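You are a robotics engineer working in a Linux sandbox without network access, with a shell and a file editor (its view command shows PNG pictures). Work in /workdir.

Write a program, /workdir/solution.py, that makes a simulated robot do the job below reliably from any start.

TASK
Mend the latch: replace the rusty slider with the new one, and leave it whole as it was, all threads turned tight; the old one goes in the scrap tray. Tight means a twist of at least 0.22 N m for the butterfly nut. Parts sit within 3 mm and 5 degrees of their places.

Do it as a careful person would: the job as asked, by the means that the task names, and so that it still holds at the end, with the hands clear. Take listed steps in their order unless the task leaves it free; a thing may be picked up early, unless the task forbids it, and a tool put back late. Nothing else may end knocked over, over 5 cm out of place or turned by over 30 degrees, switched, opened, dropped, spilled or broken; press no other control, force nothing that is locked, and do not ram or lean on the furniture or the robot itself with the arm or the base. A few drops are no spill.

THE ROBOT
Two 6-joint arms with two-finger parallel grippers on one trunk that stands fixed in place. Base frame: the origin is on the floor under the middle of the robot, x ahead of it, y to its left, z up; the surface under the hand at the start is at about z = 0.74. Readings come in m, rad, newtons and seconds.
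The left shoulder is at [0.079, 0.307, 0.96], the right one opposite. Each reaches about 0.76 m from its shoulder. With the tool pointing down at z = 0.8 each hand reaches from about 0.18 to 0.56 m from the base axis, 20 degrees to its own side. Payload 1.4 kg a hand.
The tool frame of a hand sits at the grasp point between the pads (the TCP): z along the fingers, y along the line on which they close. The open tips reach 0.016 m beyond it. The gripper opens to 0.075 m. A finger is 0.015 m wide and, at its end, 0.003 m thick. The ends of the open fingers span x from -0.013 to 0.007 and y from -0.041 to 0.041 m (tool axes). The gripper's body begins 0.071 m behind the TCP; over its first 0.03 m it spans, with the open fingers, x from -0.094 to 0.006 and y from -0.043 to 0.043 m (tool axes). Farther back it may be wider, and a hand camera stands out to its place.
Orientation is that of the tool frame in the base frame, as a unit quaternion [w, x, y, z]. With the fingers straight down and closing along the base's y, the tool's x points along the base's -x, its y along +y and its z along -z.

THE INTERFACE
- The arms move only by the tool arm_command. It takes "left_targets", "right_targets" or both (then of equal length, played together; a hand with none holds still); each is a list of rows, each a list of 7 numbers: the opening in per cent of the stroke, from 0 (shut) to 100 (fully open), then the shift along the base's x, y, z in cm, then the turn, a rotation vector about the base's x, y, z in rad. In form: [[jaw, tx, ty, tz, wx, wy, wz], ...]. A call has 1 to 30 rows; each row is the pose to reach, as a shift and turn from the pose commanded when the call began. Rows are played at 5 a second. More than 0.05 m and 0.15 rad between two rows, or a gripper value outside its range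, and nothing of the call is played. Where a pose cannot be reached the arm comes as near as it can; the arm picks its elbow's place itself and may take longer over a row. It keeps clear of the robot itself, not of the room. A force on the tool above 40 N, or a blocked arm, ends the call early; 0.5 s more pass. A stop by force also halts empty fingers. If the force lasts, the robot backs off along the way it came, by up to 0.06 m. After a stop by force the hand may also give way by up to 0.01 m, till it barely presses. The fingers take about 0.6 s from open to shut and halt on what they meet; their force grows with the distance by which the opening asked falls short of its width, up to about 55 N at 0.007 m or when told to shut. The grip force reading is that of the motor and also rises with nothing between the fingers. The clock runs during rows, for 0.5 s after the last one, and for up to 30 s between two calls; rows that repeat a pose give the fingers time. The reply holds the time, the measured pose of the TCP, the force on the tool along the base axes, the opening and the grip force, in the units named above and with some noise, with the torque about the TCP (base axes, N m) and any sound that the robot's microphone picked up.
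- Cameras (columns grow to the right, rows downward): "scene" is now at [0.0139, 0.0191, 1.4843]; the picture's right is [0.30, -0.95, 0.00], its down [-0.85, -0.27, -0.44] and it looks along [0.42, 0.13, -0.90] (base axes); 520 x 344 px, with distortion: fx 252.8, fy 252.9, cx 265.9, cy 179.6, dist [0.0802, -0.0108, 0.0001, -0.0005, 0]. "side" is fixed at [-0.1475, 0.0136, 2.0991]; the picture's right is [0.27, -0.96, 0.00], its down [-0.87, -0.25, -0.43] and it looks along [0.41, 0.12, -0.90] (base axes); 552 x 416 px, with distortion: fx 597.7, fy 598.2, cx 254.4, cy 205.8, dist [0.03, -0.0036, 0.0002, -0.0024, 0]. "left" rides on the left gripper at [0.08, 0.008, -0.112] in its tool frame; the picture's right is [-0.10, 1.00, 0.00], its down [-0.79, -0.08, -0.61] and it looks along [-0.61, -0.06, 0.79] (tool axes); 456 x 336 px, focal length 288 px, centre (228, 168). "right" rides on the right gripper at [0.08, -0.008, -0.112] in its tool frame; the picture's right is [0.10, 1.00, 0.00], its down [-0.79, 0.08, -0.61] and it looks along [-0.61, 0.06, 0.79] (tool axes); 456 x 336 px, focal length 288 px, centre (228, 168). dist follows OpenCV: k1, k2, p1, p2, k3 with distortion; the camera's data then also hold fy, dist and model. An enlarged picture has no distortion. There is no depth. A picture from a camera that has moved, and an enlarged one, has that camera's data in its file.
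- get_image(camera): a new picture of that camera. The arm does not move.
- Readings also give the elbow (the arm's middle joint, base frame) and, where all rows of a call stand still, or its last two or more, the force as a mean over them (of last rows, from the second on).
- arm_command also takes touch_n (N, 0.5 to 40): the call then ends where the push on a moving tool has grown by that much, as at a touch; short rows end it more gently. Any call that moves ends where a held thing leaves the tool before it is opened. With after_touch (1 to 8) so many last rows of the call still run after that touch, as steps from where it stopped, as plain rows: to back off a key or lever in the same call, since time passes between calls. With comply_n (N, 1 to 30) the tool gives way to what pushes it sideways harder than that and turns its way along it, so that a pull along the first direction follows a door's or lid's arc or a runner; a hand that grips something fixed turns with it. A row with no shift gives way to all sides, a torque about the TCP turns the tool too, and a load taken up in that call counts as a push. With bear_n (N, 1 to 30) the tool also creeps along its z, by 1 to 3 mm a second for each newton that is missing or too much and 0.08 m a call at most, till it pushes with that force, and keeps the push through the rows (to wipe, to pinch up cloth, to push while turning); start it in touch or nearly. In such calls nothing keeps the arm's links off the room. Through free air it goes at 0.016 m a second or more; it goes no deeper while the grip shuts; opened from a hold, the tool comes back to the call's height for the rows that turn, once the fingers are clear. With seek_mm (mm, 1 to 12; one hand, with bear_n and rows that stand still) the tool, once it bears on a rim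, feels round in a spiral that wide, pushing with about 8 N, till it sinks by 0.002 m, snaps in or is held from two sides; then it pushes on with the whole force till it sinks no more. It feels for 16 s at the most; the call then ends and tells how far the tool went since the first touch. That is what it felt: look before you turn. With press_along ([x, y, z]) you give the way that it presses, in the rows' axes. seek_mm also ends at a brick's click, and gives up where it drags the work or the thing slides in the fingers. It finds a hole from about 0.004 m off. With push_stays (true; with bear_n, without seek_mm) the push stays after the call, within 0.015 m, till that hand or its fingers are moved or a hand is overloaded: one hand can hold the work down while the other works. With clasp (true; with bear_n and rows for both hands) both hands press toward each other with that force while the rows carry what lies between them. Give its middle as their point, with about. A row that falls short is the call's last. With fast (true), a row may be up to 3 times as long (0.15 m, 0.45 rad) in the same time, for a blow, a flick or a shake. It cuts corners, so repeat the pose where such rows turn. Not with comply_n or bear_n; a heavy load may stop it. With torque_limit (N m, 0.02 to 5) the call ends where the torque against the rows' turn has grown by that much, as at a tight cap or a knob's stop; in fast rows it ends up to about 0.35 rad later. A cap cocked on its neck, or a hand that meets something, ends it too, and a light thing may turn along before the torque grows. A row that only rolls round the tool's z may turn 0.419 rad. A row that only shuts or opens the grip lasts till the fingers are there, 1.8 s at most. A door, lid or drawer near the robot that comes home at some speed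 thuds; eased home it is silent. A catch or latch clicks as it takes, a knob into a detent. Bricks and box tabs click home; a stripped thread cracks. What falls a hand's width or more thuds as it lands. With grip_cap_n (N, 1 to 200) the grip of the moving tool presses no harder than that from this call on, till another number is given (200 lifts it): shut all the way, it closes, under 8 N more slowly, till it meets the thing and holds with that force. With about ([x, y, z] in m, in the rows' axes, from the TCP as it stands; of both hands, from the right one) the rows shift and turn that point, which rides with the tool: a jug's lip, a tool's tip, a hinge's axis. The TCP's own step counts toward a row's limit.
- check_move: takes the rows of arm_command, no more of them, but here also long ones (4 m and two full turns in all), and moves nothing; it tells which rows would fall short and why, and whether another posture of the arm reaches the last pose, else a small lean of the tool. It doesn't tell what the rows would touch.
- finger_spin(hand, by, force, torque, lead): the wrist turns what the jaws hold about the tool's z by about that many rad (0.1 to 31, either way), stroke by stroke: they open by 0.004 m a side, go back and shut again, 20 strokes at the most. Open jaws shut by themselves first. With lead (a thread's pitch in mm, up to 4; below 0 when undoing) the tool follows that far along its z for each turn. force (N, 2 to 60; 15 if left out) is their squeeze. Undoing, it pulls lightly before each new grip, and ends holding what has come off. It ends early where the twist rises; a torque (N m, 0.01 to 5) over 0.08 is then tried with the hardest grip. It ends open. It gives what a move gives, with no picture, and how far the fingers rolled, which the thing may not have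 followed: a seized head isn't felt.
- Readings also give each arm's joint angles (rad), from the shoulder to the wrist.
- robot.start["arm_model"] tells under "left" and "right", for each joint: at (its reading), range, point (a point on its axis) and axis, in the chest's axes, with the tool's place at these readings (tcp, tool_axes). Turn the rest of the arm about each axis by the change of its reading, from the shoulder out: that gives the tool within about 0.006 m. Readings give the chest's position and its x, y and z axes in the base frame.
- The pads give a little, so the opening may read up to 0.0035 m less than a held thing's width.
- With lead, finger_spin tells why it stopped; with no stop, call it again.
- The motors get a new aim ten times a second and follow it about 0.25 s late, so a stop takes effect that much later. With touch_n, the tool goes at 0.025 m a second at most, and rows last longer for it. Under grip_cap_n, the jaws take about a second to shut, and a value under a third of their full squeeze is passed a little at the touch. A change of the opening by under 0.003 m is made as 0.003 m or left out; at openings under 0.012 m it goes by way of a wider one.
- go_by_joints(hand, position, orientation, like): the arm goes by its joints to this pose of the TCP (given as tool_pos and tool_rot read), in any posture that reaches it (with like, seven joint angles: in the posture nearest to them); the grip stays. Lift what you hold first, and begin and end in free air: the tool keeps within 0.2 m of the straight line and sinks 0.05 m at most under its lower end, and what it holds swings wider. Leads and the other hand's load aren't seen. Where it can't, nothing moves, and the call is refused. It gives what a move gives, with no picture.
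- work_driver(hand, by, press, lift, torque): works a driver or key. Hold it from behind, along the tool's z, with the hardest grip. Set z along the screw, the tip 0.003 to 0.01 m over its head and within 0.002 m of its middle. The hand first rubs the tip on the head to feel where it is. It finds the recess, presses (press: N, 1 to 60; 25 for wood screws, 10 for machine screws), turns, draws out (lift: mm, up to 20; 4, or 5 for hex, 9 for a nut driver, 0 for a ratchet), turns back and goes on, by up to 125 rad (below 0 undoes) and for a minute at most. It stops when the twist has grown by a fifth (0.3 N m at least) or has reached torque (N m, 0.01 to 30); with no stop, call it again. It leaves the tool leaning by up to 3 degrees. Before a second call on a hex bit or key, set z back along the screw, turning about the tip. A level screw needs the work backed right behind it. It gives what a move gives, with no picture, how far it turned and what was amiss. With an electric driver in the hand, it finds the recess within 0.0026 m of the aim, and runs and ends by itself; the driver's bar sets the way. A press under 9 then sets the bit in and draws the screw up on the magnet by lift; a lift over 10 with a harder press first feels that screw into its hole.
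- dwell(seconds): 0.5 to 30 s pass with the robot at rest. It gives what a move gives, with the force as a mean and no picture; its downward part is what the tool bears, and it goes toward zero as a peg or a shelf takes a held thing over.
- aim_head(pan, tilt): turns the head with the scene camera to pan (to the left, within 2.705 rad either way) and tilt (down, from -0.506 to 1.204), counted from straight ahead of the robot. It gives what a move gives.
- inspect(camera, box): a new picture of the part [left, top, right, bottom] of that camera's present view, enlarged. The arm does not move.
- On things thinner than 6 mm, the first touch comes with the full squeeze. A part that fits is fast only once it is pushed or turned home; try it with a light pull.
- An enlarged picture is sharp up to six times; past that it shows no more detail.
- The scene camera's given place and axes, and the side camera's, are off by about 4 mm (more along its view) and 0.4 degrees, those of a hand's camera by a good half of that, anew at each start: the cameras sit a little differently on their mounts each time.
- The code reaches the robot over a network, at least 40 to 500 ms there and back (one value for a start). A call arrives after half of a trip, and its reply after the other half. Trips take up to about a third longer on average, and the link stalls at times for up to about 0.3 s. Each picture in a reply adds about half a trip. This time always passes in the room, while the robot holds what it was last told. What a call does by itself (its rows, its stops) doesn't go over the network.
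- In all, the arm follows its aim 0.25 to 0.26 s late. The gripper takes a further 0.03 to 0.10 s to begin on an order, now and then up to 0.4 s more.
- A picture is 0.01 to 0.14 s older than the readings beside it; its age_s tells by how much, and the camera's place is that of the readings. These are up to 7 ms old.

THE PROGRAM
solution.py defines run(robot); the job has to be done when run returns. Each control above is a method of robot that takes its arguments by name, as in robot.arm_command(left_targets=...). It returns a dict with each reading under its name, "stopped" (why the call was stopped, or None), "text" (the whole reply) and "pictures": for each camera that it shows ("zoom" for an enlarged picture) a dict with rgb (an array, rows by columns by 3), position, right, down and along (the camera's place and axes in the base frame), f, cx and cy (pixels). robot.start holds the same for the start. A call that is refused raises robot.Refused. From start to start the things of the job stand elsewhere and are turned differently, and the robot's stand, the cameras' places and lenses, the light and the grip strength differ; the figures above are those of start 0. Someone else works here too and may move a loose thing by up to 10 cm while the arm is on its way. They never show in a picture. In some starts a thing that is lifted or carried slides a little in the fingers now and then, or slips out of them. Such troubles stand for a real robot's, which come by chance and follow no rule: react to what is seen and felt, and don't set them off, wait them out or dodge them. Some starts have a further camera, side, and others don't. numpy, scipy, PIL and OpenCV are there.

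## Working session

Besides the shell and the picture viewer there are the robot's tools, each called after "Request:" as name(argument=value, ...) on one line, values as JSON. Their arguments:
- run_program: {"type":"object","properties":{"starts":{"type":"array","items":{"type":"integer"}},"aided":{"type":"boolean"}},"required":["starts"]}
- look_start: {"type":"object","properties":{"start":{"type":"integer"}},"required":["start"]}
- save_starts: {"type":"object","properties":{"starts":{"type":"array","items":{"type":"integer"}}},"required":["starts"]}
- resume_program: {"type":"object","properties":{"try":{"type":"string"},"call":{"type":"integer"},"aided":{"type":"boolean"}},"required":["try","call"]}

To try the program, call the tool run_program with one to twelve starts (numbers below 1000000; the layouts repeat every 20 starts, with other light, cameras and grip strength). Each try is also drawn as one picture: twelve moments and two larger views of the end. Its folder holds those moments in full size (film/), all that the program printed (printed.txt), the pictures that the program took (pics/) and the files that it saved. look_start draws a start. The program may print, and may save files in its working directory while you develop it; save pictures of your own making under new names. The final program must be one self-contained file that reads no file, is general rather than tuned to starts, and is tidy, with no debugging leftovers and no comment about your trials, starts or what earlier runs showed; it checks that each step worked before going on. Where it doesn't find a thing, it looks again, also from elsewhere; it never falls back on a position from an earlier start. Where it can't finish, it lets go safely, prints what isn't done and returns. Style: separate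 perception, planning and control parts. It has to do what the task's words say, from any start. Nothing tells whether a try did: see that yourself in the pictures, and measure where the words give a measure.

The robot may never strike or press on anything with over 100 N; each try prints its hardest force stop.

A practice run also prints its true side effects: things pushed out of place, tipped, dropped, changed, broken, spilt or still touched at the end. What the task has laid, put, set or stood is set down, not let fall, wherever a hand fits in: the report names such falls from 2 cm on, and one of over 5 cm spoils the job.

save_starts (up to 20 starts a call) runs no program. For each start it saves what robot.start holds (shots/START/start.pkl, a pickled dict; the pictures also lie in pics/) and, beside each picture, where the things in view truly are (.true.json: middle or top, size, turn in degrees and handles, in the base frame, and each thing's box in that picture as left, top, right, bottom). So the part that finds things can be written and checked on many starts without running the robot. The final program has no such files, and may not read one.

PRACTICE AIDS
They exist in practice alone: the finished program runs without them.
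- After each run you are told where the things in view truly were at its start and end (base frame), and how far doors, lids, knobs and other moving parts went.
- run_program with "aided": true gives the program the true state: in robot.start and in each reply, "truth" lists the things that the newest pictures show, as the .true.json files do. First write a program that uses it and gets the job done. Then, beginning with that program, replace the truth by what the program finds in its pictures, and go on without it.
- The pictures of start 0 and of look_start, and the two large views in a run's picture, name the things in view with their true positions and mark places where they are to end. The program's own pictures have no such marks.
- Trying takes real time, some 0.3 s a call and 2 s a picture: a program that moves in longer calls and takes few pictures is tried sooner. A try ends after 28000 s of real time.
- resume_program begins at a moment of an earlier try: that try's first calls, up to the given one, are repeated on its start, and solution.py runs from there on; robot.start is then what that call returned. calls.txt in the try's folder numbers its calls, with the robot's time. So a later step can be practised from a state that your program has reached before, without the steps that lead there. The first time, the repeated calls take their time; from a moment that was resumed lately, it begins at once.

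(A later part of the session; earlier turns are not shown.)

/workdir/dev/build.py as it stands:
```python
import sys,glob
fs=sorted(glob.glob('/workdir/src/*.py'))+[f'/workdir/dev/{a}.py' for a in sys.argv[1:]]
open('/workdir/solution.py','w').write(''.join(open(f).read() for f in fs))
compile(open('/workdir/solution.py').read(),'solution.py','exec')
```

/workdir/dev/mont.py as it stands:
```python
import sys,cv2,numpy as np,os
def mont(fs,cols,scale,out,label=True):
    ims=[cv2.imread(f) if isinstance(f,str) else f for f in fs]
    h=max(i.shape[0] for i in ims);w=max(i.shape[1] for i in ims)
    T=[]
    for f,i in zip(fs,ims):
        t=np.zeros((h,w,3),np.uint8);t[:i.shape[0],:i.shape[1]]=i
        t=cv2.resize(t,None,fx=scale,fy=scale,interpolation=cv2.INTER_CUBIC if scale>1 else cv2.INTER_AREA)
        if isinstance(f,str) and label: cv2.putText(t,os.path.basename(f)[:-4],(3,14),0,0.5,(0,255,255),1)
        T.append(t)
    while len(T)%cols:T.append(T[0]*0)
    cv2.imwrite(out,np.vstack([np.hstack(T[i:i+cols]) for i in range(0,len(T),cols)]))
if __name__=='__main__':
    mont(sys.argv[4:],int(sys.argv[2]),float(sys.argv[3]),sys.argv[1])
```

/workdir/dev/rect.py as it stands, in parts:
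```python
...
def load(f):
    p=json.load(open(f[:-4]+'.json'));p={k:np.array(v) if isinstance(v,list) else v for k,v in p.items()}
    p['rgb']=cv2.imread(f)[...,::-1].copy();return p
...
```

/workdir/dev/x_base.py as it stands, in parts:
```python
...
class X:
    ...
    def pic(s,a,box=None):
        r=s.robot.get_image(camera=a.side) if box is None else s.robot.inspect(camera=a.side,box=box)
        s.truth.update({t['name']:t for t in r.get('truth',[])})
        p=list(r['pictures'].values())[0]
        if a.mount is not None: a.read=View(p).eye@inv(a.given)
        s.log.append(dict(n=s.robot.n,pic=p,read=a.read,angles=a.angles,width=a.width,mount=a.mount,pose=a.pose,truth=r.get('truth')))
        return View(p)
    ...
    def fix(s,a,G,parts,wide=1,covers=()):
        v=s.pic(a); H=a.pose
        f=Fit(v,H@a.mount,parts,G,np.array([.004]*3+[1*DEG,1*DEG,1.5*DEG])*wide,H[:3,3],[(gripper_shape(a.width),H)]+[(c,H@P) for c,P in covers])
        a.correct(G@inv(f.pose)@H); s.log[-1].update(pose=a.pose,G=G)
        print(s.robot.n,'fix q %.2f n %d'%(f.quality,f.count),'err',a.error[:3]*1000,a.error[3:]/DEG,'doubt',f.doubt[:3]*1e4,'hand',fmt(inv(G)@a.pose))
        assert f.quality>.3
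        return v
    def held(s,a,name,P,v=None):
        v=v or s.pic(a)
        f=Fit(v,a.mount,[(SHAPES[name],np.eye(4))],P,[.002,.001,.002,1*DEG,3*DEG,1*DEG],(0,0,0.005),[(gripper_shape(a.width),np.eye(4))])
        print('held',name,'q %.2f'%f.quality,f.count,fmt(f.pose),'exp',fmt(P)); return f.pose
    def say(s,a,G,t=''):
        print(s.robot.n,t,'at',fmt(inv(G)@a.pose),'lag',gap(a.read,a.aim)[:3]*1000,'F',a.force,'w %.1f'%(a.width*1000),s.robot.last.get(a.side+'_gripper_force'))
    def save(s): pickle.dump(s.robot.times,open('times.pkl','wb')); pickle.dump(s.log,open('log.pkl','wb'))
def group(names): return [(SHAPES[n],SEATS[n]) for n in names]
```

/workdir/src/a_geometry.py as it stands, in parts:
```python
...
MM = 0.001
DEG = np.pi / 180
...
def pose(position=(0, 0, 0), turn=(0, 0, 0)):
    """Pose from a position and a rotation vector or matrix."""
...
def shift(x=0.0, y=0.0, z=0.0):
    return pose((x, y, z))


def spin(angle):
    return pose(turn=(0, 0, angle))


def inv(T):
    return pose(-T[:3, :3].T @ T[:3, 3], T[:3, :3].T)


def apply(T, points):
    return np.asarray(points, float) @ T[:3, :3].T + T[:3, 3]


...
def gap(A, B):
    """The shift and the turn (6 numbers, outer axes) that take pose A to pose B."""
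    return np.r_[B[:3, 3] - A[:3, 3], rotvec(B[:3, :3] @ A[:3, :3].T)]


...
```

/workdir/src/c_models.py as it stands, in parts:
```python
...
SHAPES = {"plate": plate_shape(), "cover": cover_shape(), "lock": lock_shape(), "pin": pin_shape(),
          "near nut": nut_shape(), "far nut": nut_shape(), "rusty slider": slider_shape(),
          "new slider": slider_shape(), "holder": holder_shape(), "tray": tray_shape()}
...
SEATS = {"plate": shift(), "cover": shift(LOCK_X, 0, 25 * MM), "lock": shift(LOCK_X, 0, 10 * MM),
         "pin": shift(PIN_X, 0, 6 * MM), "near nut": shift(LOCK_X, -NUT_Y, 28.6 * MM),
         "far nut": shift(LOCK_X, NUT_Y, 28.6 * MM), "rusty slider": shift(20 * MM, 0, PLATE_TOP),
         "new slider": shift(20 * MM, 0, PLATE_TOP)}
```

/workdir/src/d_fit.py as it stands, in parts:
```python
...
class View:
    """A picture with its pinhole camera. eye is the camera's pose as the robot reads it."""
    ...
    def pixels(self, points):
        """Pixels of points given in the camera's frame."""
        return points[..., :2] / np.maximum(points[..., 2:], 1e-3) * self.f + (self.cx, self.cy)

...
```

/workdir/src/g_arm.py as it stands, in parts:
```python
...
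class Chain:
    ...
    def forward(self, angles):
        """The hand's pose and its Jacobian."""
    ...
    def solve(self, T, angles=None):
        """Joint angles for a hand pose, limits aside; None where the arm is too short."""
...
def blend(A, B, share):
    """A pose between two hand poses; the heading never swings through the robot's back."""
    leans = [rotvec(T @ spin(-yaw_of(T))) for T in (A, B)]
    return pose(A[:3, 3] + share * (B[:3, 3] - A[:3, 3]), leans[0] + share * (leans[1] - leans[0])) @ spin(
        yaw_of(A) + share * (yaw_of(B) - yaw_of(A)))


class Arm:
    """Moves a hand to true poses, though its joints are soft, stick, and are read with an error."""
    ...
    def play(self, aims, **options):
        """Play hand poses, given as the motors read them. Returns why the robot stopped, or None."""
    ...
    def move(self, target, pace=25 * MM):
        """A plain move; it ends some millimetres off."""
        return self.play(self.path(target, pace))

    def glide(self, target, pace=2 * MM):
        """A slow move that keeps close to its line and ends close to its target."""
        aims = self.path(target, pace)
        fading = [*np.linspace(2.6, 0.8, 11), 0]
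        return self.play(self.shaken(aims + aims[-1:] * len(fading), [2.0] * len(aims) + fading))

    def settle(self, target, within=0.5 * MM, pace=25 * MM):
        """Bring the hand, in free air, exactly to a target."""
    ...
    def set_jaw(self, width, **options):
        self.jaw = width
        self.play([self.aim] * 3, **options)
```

View /workdir/v/a.png

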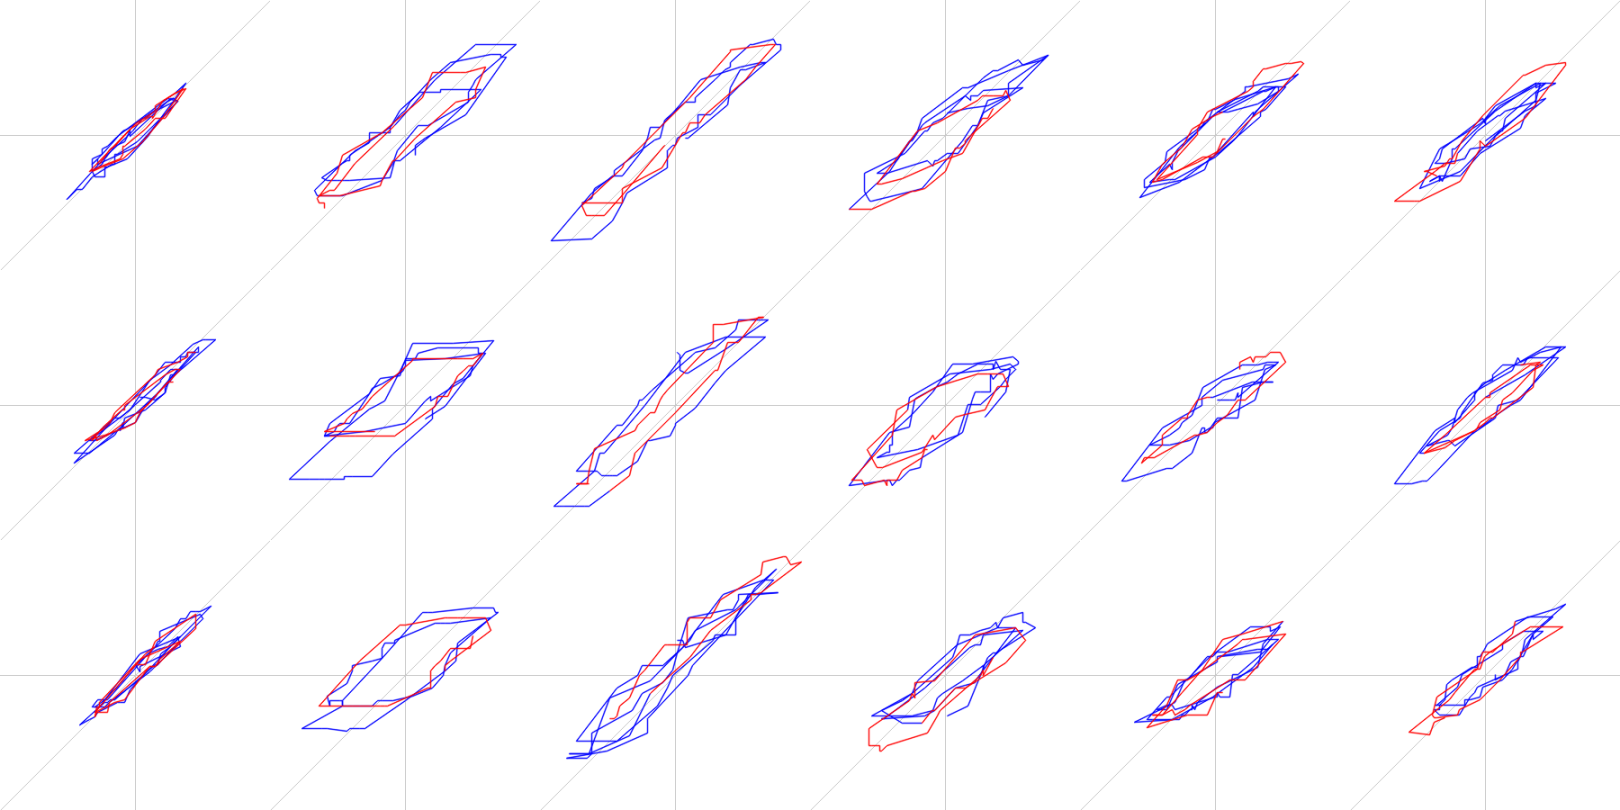

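```bash
cd /workdir && cat > dev/x5.py <<'E'
def run(robot):
    x=X(robot); a=x.L; rng=np.random.default_rng(0); robot=x.robot
    x.R.move(pose((.25,-.35,.95)))
    T=pose((.39,.307,.87)); a.move(T); q0=a.angles
    def st(U,n=1,**k):
        a.play([blend(a.aim,U,(i+1)/n) for i in range(n)],**k); print((U[:3,3]-T[:3,3])*1000,gap(T,a.read)*1000,(a.chain.solve(U)-a.chain.solve(T))*1000,(a.angles-q0)*1000,robot.last['time'])
    print('same')
    for k in range(8): st(T)
    print('y')
    for k in [*range(12),*range(12,-1,-1)]: st(shift(y=k*.0004)@T)
    print('x')
    for k in [*range(12),*range(12,-1,-1)]: st(shift(x=k*.0008)@T)
    print('z')
    for k in range(12): st(shift(z=-k*.002)@T,3)
    x.save()
E
python3 dev/build.py x_base x5
```

```text
(no output)
```

Request:
run_program(starts=[8], aided=true)

```text
start 8: the program ran to its end; ended at 71 s after 72 calls; force stops 0; side effects: none; picture: runs/013_start8/film.png
truly, at the start (base frame, m): latch plate middle [0.466, 0.187, 0.759], turned -76.0 degrees; slider middle [0.469, -0.071, 0.757], turned -166.0 degrees; latch cover middle [0.475, 0.148, 0.775], turned -76.0 degrees; stop pin middle [0.459, 0.214, 0.765], turned -76.0 degrees; butterfly nut middle [0.425, 0.135, 0.78], turned -76.0 degrees; butterfly nut middle [0.526, 0.16, 0.78], turned -76.0 degrees; cylinder lock middle [0.475, 0.148, 0.776], turned -76.0 degrees; rusty slider middle [0.471, 0.167, 0.775], turned -76.0 degrees; scrap top [0.469, -0.212, 0.744], turned -86.0 degrees; scrap tray middle [0.469, -0.212, 0.752], turned -86.0 degrees; lock holder middle [0.54, 0.48, 0.76], turned -90.0 degrees; latch leaflet middle [0.725, 0.365, 0.873], turned -92.0 degrees
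truly, at the end (base frame, m): latch plate middle [0.466, 0.187, 0.759], turned -76.0 degrees; slider middle [0.469, -0.071, 0.757], turned -166.0 degrees; latch cover middle [0.475, 0.148, 0.775], turned -76.0 degrees; stop pin middle [0.459, 0.214, 0.765], turned -76.0 degrees; butterfly nut middle [0.425, 0.135, 0.78], turned -76.0 degrees; butterfly nut middle [0.526, 0.16, 0.78], turned -76.0 degrees; cylinder lock middle [0.475, 0.148, 0.776], turned -76.0 degrees; rusty slider middle [0.471, 0.167, 0.775], turned -76.0 degrees; scrap top [0.469, -0.212, 0.744], turned -86.0 degrees; lock holder middle [0.54, 0.48, 0.76], turned -90.0 degrees; latch leaflet middle [0.725, 0.365, 0.873], turned -92.0 degrees; scrap tray middle [0.469, -0.212, 0.752], turned -86.0 degrees
  1.9  1.6 10.  -8.  -2. ] [  0.3  23.6 -34.8  11.2  -0.    0.3] [ -3.  37. -42.  -2.   0.  -9.] 48.9
[5.6 0.  0. ] [ 8.6  2.2  1.5 10.  -8.  -2. ] [  0.3  20.6 -30.4   9.8  -0.    0.3] [ -5.  37. -40.  -2.   0.  -9.] 49.7
[4.8 0.  0. ] [ 7.1  2.3  0.5 10.  -4.  -4. ] [  0.2  17.7 -26.    8.4  -0.    0.2] [ -5.  37. -35.  -4.  -1.  -9.] 50.6
[4. 0. 0.] [ 6.9  2.2  0.4 10.  -4.  -4. ] [  0.2  14.7 -21.7   6.9  -0.    0.2] [ -5.  37. -35.  -2.  -1.  -9.] 51.5
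[3.2 0.  0. ] [ 3.9  1.9 -1.4  8.   6.  -4. ] [  0.2  11.8 -17.3   5.5  -0.    0.2] [ -5.  37. -26.  -2.  -1.  -9.] 52.3
[2.4 0.  0. ] [ 2.8  1.7 -2.1 10.   8.  -4. ] [  0.1   8.8 -13.    4.1  -0.    0.1] [ -3.  35. -22.  -2.  -1.  -9.] 53.2
[1.6 0.  0. ] [ 0.4  1.4 -3.1  8.  16.  -4. ] [ 0.1  5.9 -8.6  2.7 -0.   0.1] [ -3.  35. -14.  -4.  -1.  -9.] 54.1
[0.8 0.  0. ] [ 0.3  1.4 -3.1  8.  16.  -4. ] [ 0.   2.9 -4.3  1.4 -0.   0. ] [ -3.  35. -14.  -2.  -1.  -9.] 54.9
[0. 0. 0.] [-1.5  1.6 -3.2  8.  18.  -4. ] [0. 0. 0. 0. 0. 0.] [-5. 30. -7. -4. -1. -9.] 55.8
z
[0. 0. 0.] [-1.6  1.6 -3.2  8.  20.  -4. ] [0. 0. 0. 0. 0. 0.] [-3. 30. -7. -4. -1. -9.] 57.1
[ 0.  0. -2.] [-2.7  1.7 -4.6  8.  22.  -4. ] [ 0.   2.2  5.  -7.2 -0.   0. ] [-5. 30. -1. -7. -1. -9.] 58.3
[ 0.  0. -4.] [-2.5  1.9 -5.7  8.  20.  -4. ] [  0.    4.5  10.  -14.5  -0.    0. ] [ -5.  30.   4. -13.  -1.  -9.] 59.6
[ 0.  0. -6.] [-1.   2.  -6.2  8.  12.  -4. ] [  0.    6.8  14.9 -21.7  -0.    0. ] [ -5.  30.   4. -20.  -1.  -9.] 60.9
[ 0.  0. -8.] [-1.9  1.6 -8.5  8.  14.  -4. ] [  0.    9.2  19.7 -28.9  -0.    0. ] [ -3.  30.  14. -30.  -1.  -9.] 62.1
[  0.   0. -10.] [-1.9  1.6 -9.6  8.  10.  -4. ] [  0.   11.6  24.5 -36.1  -0.    0. ] [ -3.  30.  18. -35.  -1.  -9.] 63.4
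[  0.   0. -12.] [ -0.9   1.6 -10.2   8.    6.   -4. ] [  0.   14.1  29.2 -43.3  -0.    0. ] [ -3.  30.  21. -42.  -1.  -9.] 64.7
[  0.   0. -14.] [ -1.6   1.5 -11.6   8.    6.   -6. ] [  0.   16.5  34.4 -50.9   0.    0. ] [ -3.  30.  26. -47.  -1.  -9.] 66.0
[  0.   0. -16.] [ -0.2   1.3 -13.1   8.    2.   -6. ] [  0.   19.1  38.9 -58.    0.    0. ] [ -3.  30.  30. -58.  -1.  -9.] 67.3
[  0.   0. -18.] [ -1.3   1.4 -15.4   8.    2.   -6. ] [  0.   21.7  43.4 -65.1   0.    0. ] [ -3.  30.  40. -67.  -1.  -9.] 68.6
[  0.   0. -20.] [ -0.6   1.7 -15.5   8.    0.   -4. ] [  0.   24.4  47.8 -72.2   0.    0. ] [ -5.  31.  40. -68.  -1.  -9.] 69.9
[  0.   0. -22.] [  0.7   1.3 -16.5   8.   -6.   -6. ] [  0.   27.2  52.1 -79.3   0.    0. ] [ -3.  31.  42. -77.  -1.  -9.] 71.2
```

```bash
cd /workdir && head -45 runs/013_start8/printed.txt
```

```text
same
[0. 0. 0.] [-2.2  0.2  5.  10.  -2.   0. ] [0. 0. 0. 0. 0. 0.] [0. 0. 0. 1. 0. 0.] 6.2
[0. 0. 0.] [-2.2  0.2  4.9 10.  -2.   0. ] [0. 0. 0. 0. 0. 0.] [0. 0. 0. 1. 0. 0.] 7.0
[0. 0. 0.] [-2.3  0.3  4.9 10.  -2.   0. ] [0. 0. 0. 0. 0. 0.] [0. 0. 0. 1. 0. 0.] 7.9
[0. 0. 0.] [-2.3  0.3  4.9 10.  -2.   0. ] [0. 0. 0. 0. 0. 0.] [0. 0. 0. 1. 0. 0.] 8.8
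[0. 0. 0.] [-2.3  0.3  4.8 10.  -2.   0. ] [0. 0. 0. 0. 0. 0.] [0. 0. 0. 1. 0. 0.] 9.7
[0. 0. 0.] [-2.3  0.3  4.8 10.  -2.   0. ] [0. 0. 0. 0. 0. 0.] [0. 0. 0. 0. 0. 0.] 10.5
[0. 0. 0.] [-2.3  0.3  4.8 10.  -2.   2. ] [0. 0. 0. 0. 0. 0.] [0. 0. 0. 0. 0. 0.] 11.4
[0. 0. 0.] [-2.3  0.3  4.7 10.   0.   2. ] [0. 0. 0. 0. 0. 0.] [0. 0. 0. 0. 0. 0.] 12.3
y
[0. 0. 0.] [-2.3  0.4  4.7 10.   0.   2. ] [0. 0. 0. 0. 0. 0.] [0. 0. 0. 0. 0. 0.] 13.1
[0.  0.4 0. ] [-2.3  0.7  4.7 10.   0.   0. ] [-1.1  0.  -0.   0.   0.  -1.1] [-2.  0.  0.  1.  0.  0.] 14.0
[0.  0.8 0. ] [-2.3  0.7  4.7 10.   0.   0. ] [-2.1  0.1 -0.1  0.   0.  -2.1] [-2.  0.  0.  0.  0.  0.] 14.9
[0.  1.2 0. ] [-2.1  0.8  4.3 10.  -2.   0. ] [-3.2  0.1 -0.1  0.   0.  -3.2] [-2.  2.  0. -2.  0. -2.] 15.8
[0.  1.6 0. ] [-2.1  0.9  4.3 10.  -2.   0. ] [-4.3  0.1 -0.2  0.1  0.  -4.3] [-2.  2.  0. -2.  0. -2.] 16.6
[0. 2. 0.] [-2.   1.9  4.5 10.   0.   0. ] [-5.3  0.2 -0.2  0.1  0.  -5.3] [-5.  2.  0.  0.  0. -5.] 17.5
[0.  2.4 0. ] [-1.9  2.   4.4 10.   0.   0. ] [-6.4  0.2 -0.3  0.1  0.  -6.4] [-5.  2.  0. -2.  0. -5.] 18.4
[0.  2.8 0. ] [-1.9  2.3  4.4 10.   0.   0. ] [-7.5  0.2 -0.3  0.1  0.  -7.5] [-5.  2.  0. -2.  0. -5.] 19.2
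[0.  3.2 0. ] [-1.8  2.3  3.7 10.   0.   0. ] [-8.6  0.3 -0.4  0.1  0.  -8.6] [-7.  3.  0. -4.  0. -5.] 20.1
[0.  3.6 0. ] [-1.7  3.4  3.8 10.   0.   0. ] [-9.6  0.3 -0.5  0.1  0.  -9.6] [-9.  3.  0. -2.  0. -9.] 21.0
[0. 4. 0.] [-1.6  3.6  3.7 10.   0.   0. ] [-10.7   0.4  -0.5   0.2   0.  -10.7] [-9.  3.  0. -2.  0. -9.] 21.8
[0.  4.4 0. ] [-1.6  3.8  3.7 10.   0.   0. ] [-11.8   0.4  -0.6   0.2   0.  -11.8] [-10.   3.   0.  -2.   0.  -9.] 22.7
[0.  4.8 0. ] [-1.5  3.8  3.7 10.   0.   0. ] [-12.8   0.4  -0.7   0.2   0.  -12.8] [-10.   3.   0.  -2.   0.  -9.] 23.6
[0.  4.4 0. ] [-1.5  3.9  3.7 10.   0.   0. ] [-11.8   0.4  -0.6   0.2   0.  -11.8] [-10.   3.   0.  -2.   0.  -9.] 24.4
[0. 4. 0.] [-1.5  3.9  3.6 10.   0.   0. ] [-10.7   0.4  -0.5   0.2   0.  -10.7] [-10.   3.   0.  -2.   0.  -9.] 25.3
[0.  3.6 0. ] [-1.8  3.3  3.9 10.   0.   0. ] [-9.6  0.3 -0.5  0.1  0.  -9.6] [-9.  3.  0. -2.  0. -9.] 26.2
[0.  3.2 0. ] [-1.6  3.7  3.7 10.   0.   0. ] [-8.6  0.3 -0.4  0.1  0.  -8.6] [-9.  3.  0. -2.  0. -9.] 27.1
[0.  2.8 0. ] [-1.6  3.1  3.6 10.   0.  -2. ] [-7.5  0.2 -0.3  0.1  0.  -7.5] [-9.  3.  0. -2.  0. -9.] 27.9
[0.  2.4 0. ] [-1.6  3.1  3.6 10.   0.  -2. ] [-6.4  0.2 -0.3  0.1  0.  -6.4] [-9.  3.  0. -2.  0. -9.] 28.8
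[0. 2. 0.] [-1.6  3.1  3.6 10.   0.  -2. ] [-5.3  0.2 -0.2  0.1  0.  -5.3] [-9.  3.  0. -2.  0. -9.] 29.7
[0.  1.6 0. ] [-1.7  2.8  3.5 10.   0.  -2. ] [-4.3  0.1 -0.2  0.1  0.  -4.3] [-7.  3.  0. -2.  0. -9.] 30.6
[0.  1.2 0. ] [-1.8  2.8  3.5 10.   0.  -2. ] [-3.2  0.1 -0.1  0.   0.  -3.2] [-7.  3.  0. -2.  0. -9.] 31.4
[0.  0.8 0. ] [-1.7  2.6  3.4 10.   0.  -2. ] [-2.1  0.1 -0.1  0.   0.  -2.1] [-7.  3.  0. -2.  0. -9.] 32.3
[0.  0.4 0. ] [-1.6  2.3  3.3 10.   0.  -4. ] [-1.1  0.  -0.   0.   0.  -1.1] [-5.  3.  0. -4.  0. -9.] 33.2
[0. 0. 0.] [-1.6  2.1  3.4 10.   0.  -4. ] [0. 0. 0. 0. 0. 0.] [-5.  3.  0. -4.  0. -9.] 34.0
x
[0. 0. 0.] [-1.6  2.1  3.4 10.   0.  -4. ] [0. 0. 0. 0. 0. 0.] [-5.  3.  0. -4.  0. -9.] 34.9
[0.8 0.  0. ] [-1.7  2.1  3.1 10.   0.  -4. ] [ 0.   2.9 -4.3  1.4 -0.   0. ] [-5.  5.  0. -4.  0. -9.] 35.8
[1.6 0.  0. ] [-1.6  2.2  3.1 10.   0.  -4. ] [ 0.1  5.9 -8.6  2.7 -0.   0.1] [-5.  5.  0. -4.  0. -9.] 36.7
[2.4 0.  0. ] [-1.9  1.7  1.3 10.   6.  -4. ] [  0.1   8.8 -13.    4.1  -0.    0.1] [-5. 10. -1. -4.  0. -9.] 37.5
[3.2 0.  0. ] [-1.5  1.7  1.1 10.   6.  -4. ] [  0.2  11.8 -17.3   5.5  -0.    0.2] [-5. 12. -3. -4.  0. -9.] 38.4
[4. 0. 0.] [ 1.5  1.8  2.1 10.   0.  -4. ] [  0.2  14.7 -21.7   6.9  -0.    0.2] [ -5.  17. -14.  -2.   0.  -9.] 39.3
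[4.8 0.  0. ] [ 2.5  2.   1.7 10.   0.  -4. ] [  0.2  17.7 -26.    8.4  -0.    0.2] [ -5.  21. -17.  -2.   0.  -9.] 40.1
[5.6 0.  0. ] [ 2.5  2.1  1.8 10.   0.  -4. ] [  0.3  20.6 -30.4   9.8  -0.    0.3] [ -5.  21. -17.  -2.   0.  -9.] 41.0
[6.4 0.  0. ] [ 3.8  2.3  1.1 10.   0.  -4. ] [  0.3  23.6 -34.8  11.2  -0.    0.3] [ -5.  26. -22.  -2.   0.  -9.] 41.9
```

```bash
cd /workdir/dev && cat > t.py <<'E'
from lib import *
np.set_printoptions(precision=2)
D=pickle.load(open('../runs/012_start8/log.pkl','rb'))
class R: start=pickle.load(open('../shots/8/start.pkl','rb'))
a=Arm(R,'left')
for P in (.29,.39,.47):
    E=[e for e in D if e[0]==P]
    lag=np.array([e[2]-e[3] for e in E]);tau=[]
    for e in E:
        T,J=a.chain.forward(e[4]); F=e[5];M=e[6]+np.cross(T[:3,2]*.016,F); tau.append(J.T@np.r_[F,M])
    tau=np.array(tau)
    print(P,[ '%.1f (%.2f, off %.1f)'%(np.polyfit(lag[:,j],tau[:,j],1)[0],np.corrcoef(lag[:,j],tau[:,j])[0,1],-1000*np.polyfit(lag[:,j],tau[:,j],1)[1]/np.polyfit(lag[:,j],tau[:,j],1)[0]) for j in range(6)])
np.set_printoptions(precision=3)
print(a.chain.home,a.chain.limits,a.chain.points,a.chain.axes,a.chain.hand,sep='\n')
print(apply(inv(a.chain.hand),a.chain.points))
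E
python3 t.py; python3 mont.py ../v/a.png 3 1 ../shots/{1,8,10}/pics/000_scene.png ../runs/011_start1/film/{09,10,11}*.png
```

```text
0.29 ['-19.3 (-0.46, off -1.3)', '-3.1 (-0.11, off 8.8)', '-57.4 (-0.67, off -2.0)', '0.2 (0.01, off 327.6)', '-5.5 (-0.33, off 1.0)', '-3.2 (-0.35, off -0.2)']
0.39 ['-13.7 (-0.26, off 1.5)', '0.3 (0.02, off -320.8)', '-64.2 (-0.77, off -3.4)', '8.2 (0.17, off 6.6)', '-4.7 (-0.35, off -0.3)', '-3.5 (-0.60, off 0.3)']
0.47 ['-17.4 (-0.26, off 1.3)', '-6.2 (-0.22, off 13.7)', '-57.6 (-0.56, off -2.8)', '-2.7 (-0.04, off 13.5)', '-1.2 (-0.11, off 6.6)', '-1.0 (-0.07, off -5.2)']
[0.095 0.168 1.531 1.43  1.588 0.093]
[[-2.583  3.019]
 [-1.536  2.059]
 [ 0.035  3.054]
 [-1.536  1.536]
 [ 0.035  3.107]
 [-2.059  2.059]]
[[0.06  0.3   0.919]
 [0.08  0.298 0.96 ]
 [0.124 0.294 1.22 ]
 [0.373 0.27  1.248]
 [0.414 0.266 1.175]
 [0.375 0.27  1.139]]
[[ 0.     0.    -1.   ]
 [ 0.096  0.995  0.   ]
 [ 0.096  0.995  0.   ]
 [ 0.096  0.995  0.   ]
 [ 0.995 -0.096  0.012]
 [-0.014 -0.016  1.   ]]
[[ 1.     0.002 -0.014  0.333]
 [-0.003  1.    -0.016  0.273]
 [ 0.014  0.016  1.     0.991]
 [ 0.     0.     0.     1.   ]]
[[-0.274  0.025 -0.069]
 [-0.253  0.024 -0.028]
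 [-0.206  0.024  0.231]
 [ 0.044  0.001  0.256]
 [ 0.083 -0.004  0.182]
 [ 0.044  0.     0.147]]
```

View /workdir/v/a.png

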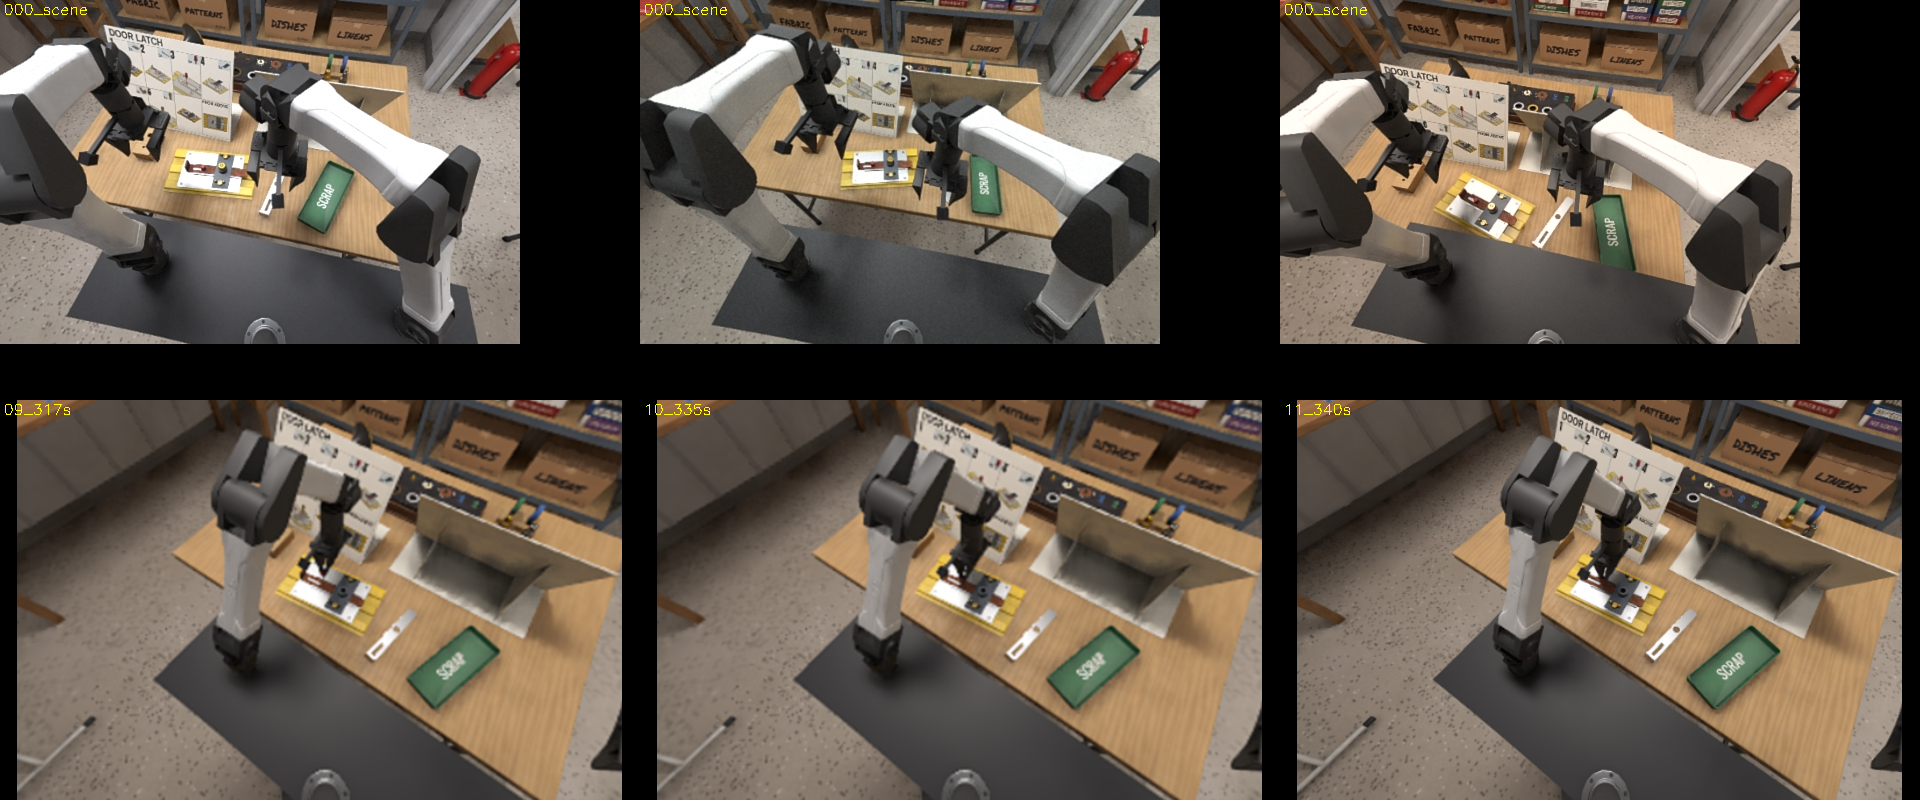

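```bash
cd /workdir && cat >> dev/x_base.py <<'E'
def jl(a):
    q=a.chain.solve(a.read);T,J=a.chain.forward(q);M=a.torque+np.cross(T[:3,2]*.016,a.force)
    return f'jlag {(a.chain.solve(a.aim)-q)*1000} tau {np.round(-10*J.T@np.r_[a.force,M],1)}'
E
cat > dev/x6.py <<'E'
def run(robot):
    x=X(robot); a=x.L; robot=x.robot
    G=pose((.385,.276,.74),(0,0,-84*DEG)); Hd=shift(.44,.53,.74)
    v=x.pic(a); a.given=inv(a.read)@v.eye; a.mount=shift(-.0012,-.0007,.003)@a.given
    a.error=np.r_[.001,.0035,.0013,.0*DEG,-3.2*DEG,.4*DEG]
    names=['plate','cover','near nut','far nut']
    sc=View(robot.get_image(camera='scene')['pictures']['scene'])
    def head(P,w=44,show=()):
        u,v=sc.pixels(apply(inv(sc.eye),P)); r=robot.inspect(camera='scene',box=[int(u-w),int(v-w*.66),int(u+w),int(v+w*.66)])
        x.log.append(dict(n=robot.n,pic=r['pictures']['zoom'],truth=r['truth'])); print(robot.n,[(t['name'],t['centre'],t['yaw'],t['tilt'],t['foot_top_z']) for t in r['truth'] if t['name'] in show])
    try:
      seat=G@SEATS['rusty slider']; grip=shift(-.102,0,.010)@spin(90*DEG)
      a.jaw=.03
      a.settle(seat@shift(-.016,0,.035)@grip); x.fix(a,G,group(names))
      a.glide(seat@shift(-.016)@grip,5*MM); a.set_jaw(0); x.say(a,G,'shut')
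      a.settle(seat@grip,pace=3*MM); x.say(a,G,'home'); x.fix(a,G,group(names))
      a.set_jaw(.02); a.move(shift(z=.06)@a.pose)
      head(apply(G,[0,0,.02]),show=['rusty slider','latch plate'])
      names.append('rusty slider')
      print('CALL',robot.n)
      hp=[(SHAPES['holder'],np.eye(4)),(SHAPES['lock'],shift(.026,0,.005)),(SHAPES['pin'],shift(-.026,0,.021))]
      for name,gz,hx,sh,rims in (('pin',23,-26,19,(18,12)),('lock',38,26,35,(35,14,8))):
        park=Hd@shift(hx*MM,0,(40-sh)*MM); grip=shift(z=gz*MM)@spin(90*DEG); seat=G@SEATS[name]
        a.jaw=.035
        a.move(shift(z=.06)@park@grip); x.fix(a,Hd,hp,1.5)
        a.glide(shift(z=.02)@park@grip,.01); x.fix(a,Hd,hp)
        a.settle(park@grip,pace=4*MM,within=.001)
        a.set_jaw(0); x.say(a,Hd,'shut'); x.fix(a,Hd,hp); hp.pop()
        P=inv(a.pose)@park
        a.glide(shift(z=.045)@park@grip,4*MM); x.say(a,Hd,'up')
        P=x.held(a,name,P,x.pic(a,[152,60,304,172]))
        a.move(shift(z=.06)@seat@inv(P)); x.fix(a,G,group(names),1.5,[(SHAPES[name],P)])
        a.settle(shift(z=(sh+4)*MM)@seat@inv(P),within=.001); x.fix(a,G,group(names),.5,[(SHAPES[name],P)])
        foot=lambda:(inv(seat)@a.pose@P)[:3,3]
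        for rim in rims:
            for k in range(8):
                if foot()[2]<(rim-2.5)*MM: break
                a.glide(shift(z=(rim-6)*MM)@seat@inv(P)); print(robot.n,'rim',rim,'foot',foot()*1000,jl(a))
                miss=gap(a.aim,a.read); a.aim=shift(*(.6*miss[:2]))@a.aim
            else: raise Trouble
        x.fix(a,G,group(names),.5,[(SHAPES[name],P)])
        for z in (0,-4,-8,-12,-18):
            a.glide(shift(z=z*MM)@seat@inv(P)); print(robot.n,'down',z,'foot',foot()*1000,a.force,jl(a))
            if z in(0,-18): head(apply(G,[0,0,.02]),show=['stop pin','cylinder lock','latch plate'])
        for z in (0,2,4):
            a.glide(shift(z=z*MM)@seat@inv(P)); print(robot.n,'pull',z,'foot',foot()*1000,a.force,jl(a))
        a.glide(seat@inv(P))
        a.set_jaw(.04); names.append(name)
        a.move(shift(z=.05)@a.pose)
        head(apply(G,[0,0,.02]),show=['stop pin','cylinder lock','latch plate','rusty slider'])
        print('CALL',robot.n)
    finally: x.save()
E
python3 dev/build.py x_base x6
```

```text
(no output)
```

Request:
resume_program(try="011_start1", call=118, aided=true)

```text
start 1: the program crashed; ended at 378 s after 42 calls; force stops 0; side effects: dr pin is still touched; picture: runs/014_start1/film.png
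truly, at the start (base frame, m): latch plate middle [0.384, 0.278, 0.759], turned -84.0 degrees; slider middle [0.367, 0.053, 0.757], turned -10.0 degrees; latch cover middle [0.388, 0.238, 0.775], turned -84.0 degrees; stop pin middle [0.381, 0.306, 0.765], turned -84.0 degrees; butterfly nut middle [0.336, 0.233, 0.78], turned -84.0 degrees; butterfly nut middle [0.44, 0.244, 0.78], turned -84.0 degrees; cylinder lock middle [0.388, 0.238, 0.776], turned -84.0 degrees; rusty slider middle [0.386, 0.258, 0.775], turned -84.0 degrees; scrap top [0.378, -0.121, 0.744], turned -108.0 degrees; lock holder middle [0.44, 0.53, 0.76], turned -90.0 degrees; scrap tray middle [0.378, -0.121, 0.752], turned -108.0 degrees; latch leaflet middle [0.628, 0.461, 0.873], turned -92.0 degrees; radio leaflet middle [0.659, -0.04, 0.873], turned 90.0 degrees
truly, at the end (base frame, m): latch plate middle [0.385, 0.276, 0.759], turned -84.0 degrees; slider middle [0.367, 0.053, 0.757], turned -10.0 degrees; latch cover middle [0.389, 0.236, 0.775], turned -84.0 degrees; stop pin middle [0.382, 0.304, 0.777], turned -86.0 degrees; butterfly nut middle [0.337, 0.231, 0.78], turned -84.0 degrees; butterfly nut middle [0.441, 0.241, 0.78], turned -84.0 degrees; cylinder lock middle [0.464, 0.53, 0.772], turned 1.0 degrees; rusty slider middle [0.387, 0.256, 0.775], turned -84.0 degrees; scrap top [0.378, -0.121, 0.744], turned -108.0 degrees; lock holder middle [0.438, 0.529, 0.76], turned -88.0 degrees; latch leaflet middle [0.628, 0.461, 0.873], turned -92.0 degrees; scrap tray middle [0.378, -0.121, 0.752], turned -108.0 degrees; radio leaflet middle [0.659, -0.04, 0.873], turned 90.0 degrees
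0.4  0.4] w 6.7 59.6
13 fix q 0.54 n 819 err [1.1 2.4 1.3] [ 0.1 -3.2  0.5] doubt [1.8 1.8 2.7] hand [-82.1   1.3  28.1] [-0.  -0.3 89.9]
16 [('latch plate', [0.385, 0.276, 0.759], -84.0, 0, [0.74, 0.778]), ('rusty slider', [0.387, 0.256, 0.775], -84.0, 0, [0.758, 0.792])]
CALL 16
18 fix q 0.68 n 453 err [0.2 6.8 2.7] [ 0.9 -3.  -1.7] doubt [8.4 6.8 8.8] hand [-25.5   2.8 109.4] [ 0.3 -0.7 87.5]
20 fix q 0.70 n 479 err [-0.7  7.6  1.9] [ 0.9 -2.8 -1.7] doubt [2.6 3.7 5.9] hand [-27.9   0.5  62.9] [ 0.2  0.6 90.1]
22 shut at [-26.   -0.7  43.4] [ 0.3  0.3 90.2] lag [-0.3  0.7  0.3] F [0.5 0.6 0.8] w 15.1 59.7
23 fix q 0.68 n 451 err [-0.7  8.1  1.8] [ 0.9 -2.9 -1.5] doubt [2.1 2.9 5. ] hand [-26.6   0.4  43.4] [ 0.1  0.3 90.4]
25 up at [-25.8  -0.2  88.5] [-0.1 -0.2 90.1] lag [-0.2  0.2  0.5] F [-2.7 -1.8 -0.7] w 15.0 60.4
held pin q 0.48 72 [  0.1  -0.4 -22.1] [  0.8  -0.8 -90.4] exp [ -0.4  -0.7 -22.4] [ -0.1  -0.3 -90.4]
28 fix q 0.57 n 1514 err [1.4 2.5 1.4] [-0.1 -3.   0.8] doubt [2.6 2.6 2.5] hand [-27.1   2.6  84. ] [-1.8  0.8 93.2]
33 fix q 0.57 n 1449 err [2.  0.9 1.3] [-0.3 -3.   0.5] doubt [1.3 1.5 1.8] hand [-27.7  -2.3  49.6] [-1.4  1.1 90. ]
34 rim 18 foot [ 1.   0.8 13.9] jlag [-3.6  3.2  4.3 -5.7 -1.2  0. ] tau [-1.   1.  -5.1 -5.1  1.3  0.1]
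35 rim 12 foot [ 0.2  1.3 12.2] jlag [  0.2  13.5   7.8 -17.3   0.7  -0.2] tau [ 1.1 11.   5.1 -2.4  0.   0.1]
36 rim 12 foot [ 0.4  1.1 12. ] jlag [ -1.7  11.6   9.5 -19.3  -1.2  -0.2] tau [-0.1  8.6  0.8 -4.6 -0.4  0.1]
37 rim 12 foot [-0.3  1.1 11.9] jlag [  0.1  11.3   9.5 -19.   -1.3   1.7] tau [-2.1  9.2  5.6 -1.   1.  -0.5]
38 rim 12 foot [-0.2  1.1 11.8] jlag [ 1.2 17.3  0.3 -9.7  0.5  0.8] tau [ 1.3  5.9  0.3 -3.4 -0.5  0.2]
39 rim 12 foot [ 0.6  0.8 11.9] jlag [-1.8 24.  -9.1 -1.   0.3  1.9] tau [-1.3  8.3  5.5 -0.4  0.5  0.2]
40 rim 12 foot [-0.2  0.6 11.9] jlag [  2.   24.9 -10.8  -0.2   2.2   1.7] tau [-3.2  2.  -5.7 -6.1  1.  -0.3]
41 rim 12 foot [ 0.6  1.  11.7] jlag [ 0.8 23.  -8.4 -0.6  4.2  2.5] tau [ 1.5  8.9  8.   1.5 -0.9  0.3]
42 rim 12 foot [ 0.2  1.  11.8] jlag [-0.2 23.1 -8.1 -1.1  0.4 -0.6] tau [ 0.2  5.7  3.  -1.   0.   0.5]
Traceback (most recent call last):
  File "solution.py", line 689, in run
    else: raise Trouble
          ^^^^^^^^^^^^^
<run_path>.Trouble
```

```bash
cd /workdir; head -c 6000 runs/014_start1/printed.txt
```

```text
7 fix q 0.59 n 985 err [0.8 2.7 1.6] [ 0.2 -3.1  0.6] doubt [2.8 3.  4.3] hand [-96.4  -0.5  63.3] [-0.   0.3 90.4]
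9 shut at [-98.2   0.9  28. ] [ 0.2 -0.3 90. ] lag [-0.9 -0.3  0. ] F [-1.3  0.  -0.2] w 6.7 59.4
12 home at [-82.2   0.8  28. ] [ 0.1 -0.2 90. ] lag [-0.4 -0.1  0. ] F [-0.5 -0.4  0.4] w 6.7 59.6
13 fix q 0.54 n 819 err [1.1 2.4 1.3] [ 0.1 -3.2  0.5] doubt [1.8 1.8 2.7] hand [-82.1   1.3  28.1] [-0.  -0.3 89.9]
16 [('latch plate', [0.385, 0.276, 0.759], -84.0, 0, [0.74, 0.778]), ('rusty slider', [0.387, 0.256, 0.775], -84.0, 0, [0.758, 0.792])]
CALL 16
18 fix q 0.68 n 453 err [0.2 6.8 2.7] [ 0.9 -3.  -1.7] doubt [8.4 6.8 8.8] hand [-25.5   2.8 109.4] [ 0.3 -0.7 87.5]
20 fix q 0.70 n 479 err [-0.7  7.6  1.9] [ 0.9 -2.8 -1.7] doubt [2.6 3.7 5.9] hand [-27.9   0.5  62.9] [ 0.2  0.6 90.1]
22 shut at [-26.   -0.7  43.4] [ 0.3  0.3 90.2] lag [-0.3  0.7  0.3] F [0.5 0.6 0.8] w 15.1 59.7
23 fix q 0.68 n 451 err [-0.7  8.1  1.8] [ 0.9 -2.9 -1.5] doubt [2.1 2.9 5. ] hand [-26.6   0.4  43.4] [ 0.1  0.3 90.4]
25 up at [-25.8  -0.2  88.5] [-0.1 -0.2 90.1] lag [-0.2  0.2  0.5] F [-2.7 -1.8 -0.7] w 15.0 60.4
held pin q 0.48 72 [  0.1  -0.4 -22.1] [  0.8  -0.8 -90.4] exp [ -0.4  -0.7 -22.4] [ -0.1  -0.3 -90.4]
28 fix q 0.57 n 1514 err [1.4 2.5 1.4] [-0.1 -3.   0.8] doubt [2.6 2.6 2.5] hand [-27.1   2.6  84. ] [-1.8  0.8 93.2]
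33 fix q 0.57 n 1449 err [2.  0.9 1.3] [-0.3 -3.   0.5] doubt [1.3 1.5 1.8] hand [-27.7  -2.3  49.6] [-1.4  1.1 90. ]
34 rim 18 foot [ 1.   0.8 13.9] jlag [-3.6  3.2  4.3 -5.7 -1.2  0. ] tau [-1.   1.  -5.1 -5.1  1.3  0.1]
35 rim 12 foot [ 0.2  1.3 12.2] jlag [  0.2  13.5   7.8 -17.3   0.7  -0.2] tau [ 1.1 11.   5.1 -2.4  0.   0.1]
36 rim 12 foot [ 0.4  1.1 12. ] jlag [ -1.7  11.6   9.5 -19.3  -1.2  -0.2] tau [-0.1  8.6  0.8 -4.6 -0.4  0.1]
37 rim 12 foot [-0.3  1.1 11.9] jlag [  0.1  11.3   9.5 -19.   -1.3   1.7] tau [-2.1  9.2  5.6 -1.   1.  -0.5]
38 rim 12 foot [-0.2  1.1 11.8] jlag [ 1.2 17.3  0.3 -9.7  0.5  0.8] tau [ 1.3  5.9  0.3 -3.4 -0.5  0.2]
39 rim 12 foot [ 0.6  0.8 11.9] jlag [-1.8 24.  -9.1 -1.   0.3  1.9] tau [-1.3  8.3  5.5 -0.4  0.5  0.2]
40 rim 12 foot [-0.2  0.6 11.9] jlag [  2.   24.9 -10.8  -0.2   2.2   1.7] tau [-3.2  2.  -5.7 -6.1  1.  -0.3]
41 rim 12 foot [ 0.6  1.  11.7] jlag [ 0.8 23.  -8.4 -0.6  4.2  2.5] tau [ 1.5  8.9  8.   1.5 -0.9  0.3]
42 rim 12 foot [ 0.2  1.  11.8] jlag [-0.2 23.1 -8.1 -1.1  0.4 -0.6] tau [ 0.2  5.7  3.  -1.   0.   0.5]
Traceback (most recent call last):
  File "solution.py", line 689, in run
    else: raise Trouble
          ^^^^^^^^^^^^^
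<run_path>.Trouble
```

```bash
cd /workdir && python3 - <<'E'
s=open('dev/x6.py').read()
a=s.index("      seat=G@SEATS['rusty slider']"); 
s=s[:a]+'''      names.append('rusty slider'); a.jaw=0; a.error=np.r_[.002,.0009,.0013,-.3*DEG,-3*DEG,.5*DEG]
      a.aim=a.chain.forward(a.chain.solve(a.read)+np.array([.2,13.5,7.8,-17.3,.7,-.2])*1e-3)[0]
      hp=[(SHAPES['holder'],np.eye(4)),(SHAPES['lock'],shift(.026,0,.005))]
      for name,gz,hx,sh,rims in (('pin',23,-26,19,(18,12)),('lock',38,26,35,(35,14))):
        park=Hd@shift(hx*MM,0,(40-sh)*MM); grip=shift(z=gz*MM)@spin(90*DEG); seat=G@SEATS[name]
        foot=lambda:(inv(seat)@a.pose@P)[:3,3]
        if name=='pin':
          P=inv(a.pose)@seat@shift(z=.012); x.held(a,name,P,x.pic(a,[152,60,304,172])); x.fix(a,G,group(names),.5,[(SHAPES[name],P)])
        else:
          a.jaw=.035
          a.move(shift(z=.06)@park@grip); x.fix(a,Hd,hp,1.5)
          a.glide(shift(z=.02)@park@grip,.01); x.fix(a,Hd,hp)
          a.settle(park@grip,pace=4*MM,within=.001)
          a.set_jaw(0); x.say(a,Hd,'shut'); x.fix(a,Hd,hp); hp.pop()
          P=inv(a.pose)@park
          a.glide(shift(z=.045)@park@grip,4*MM); x.say(a,Hd,'up')
          P=x.held(a,name,P,x.pic(a,[152,60,304,172]))
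          a.move(shift(z=.06)@seat@inv(P)); x.fix(a,G,group(names),1.5,[(SHAPES[name],P)])
          a.settle(shift(z=(sh+4)*MM)@seat@inv(P),within=.001); x.fix(a,G,group(names),.5,[(SHAPES[name],P)])
          for rim in rims:
            for k in range(5):
                if foot()[2]<(rim-2.5)*MM: break
                a.glide(shift(z=(rim-6-k)*MM)@seat@inv(P)); print(robot.n,'rim',rim,'foot',foot()*1000,jl(a))
                miss=gap(a.aim,a.read); a.aim=shift(*(.6*miss[:2]))@a.aim
        for z in (2,-2,-6,-10,-14,-18,-24,-30):
            a.glide(shift(z=z*MM)@seat@inv(P)); print(robot.n,'down',z,'foot',foot()*1000,a.force,jl(a))
            if z in(-6,-30): head(apply(G,[0,0,.02]),show=['stop pin','cylinder lock','latch plate'])
        for z in (0,2,4):
            a.glide(shift(z=z*MM)@seat@inv(P),.005); print(robot.n,'pull',z,'foot',foot()*1000,a.force,jl(a))
        a.glide(seat@inv(P))
        a.set_jaw(.04); names.append(name)
        a.move(shift(z=.05)@a.pose)
        head(apply(G,[0,0,.02]),show=['stop pin','cylinder lock','latch plate','rusty slider'])
        print('CALL',robot.n)
    finally: x.save()
'''
open('dev/x7.py','w').write(s)
E
python3 dev/build.py x_base x7
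```

```text
(no output)
```

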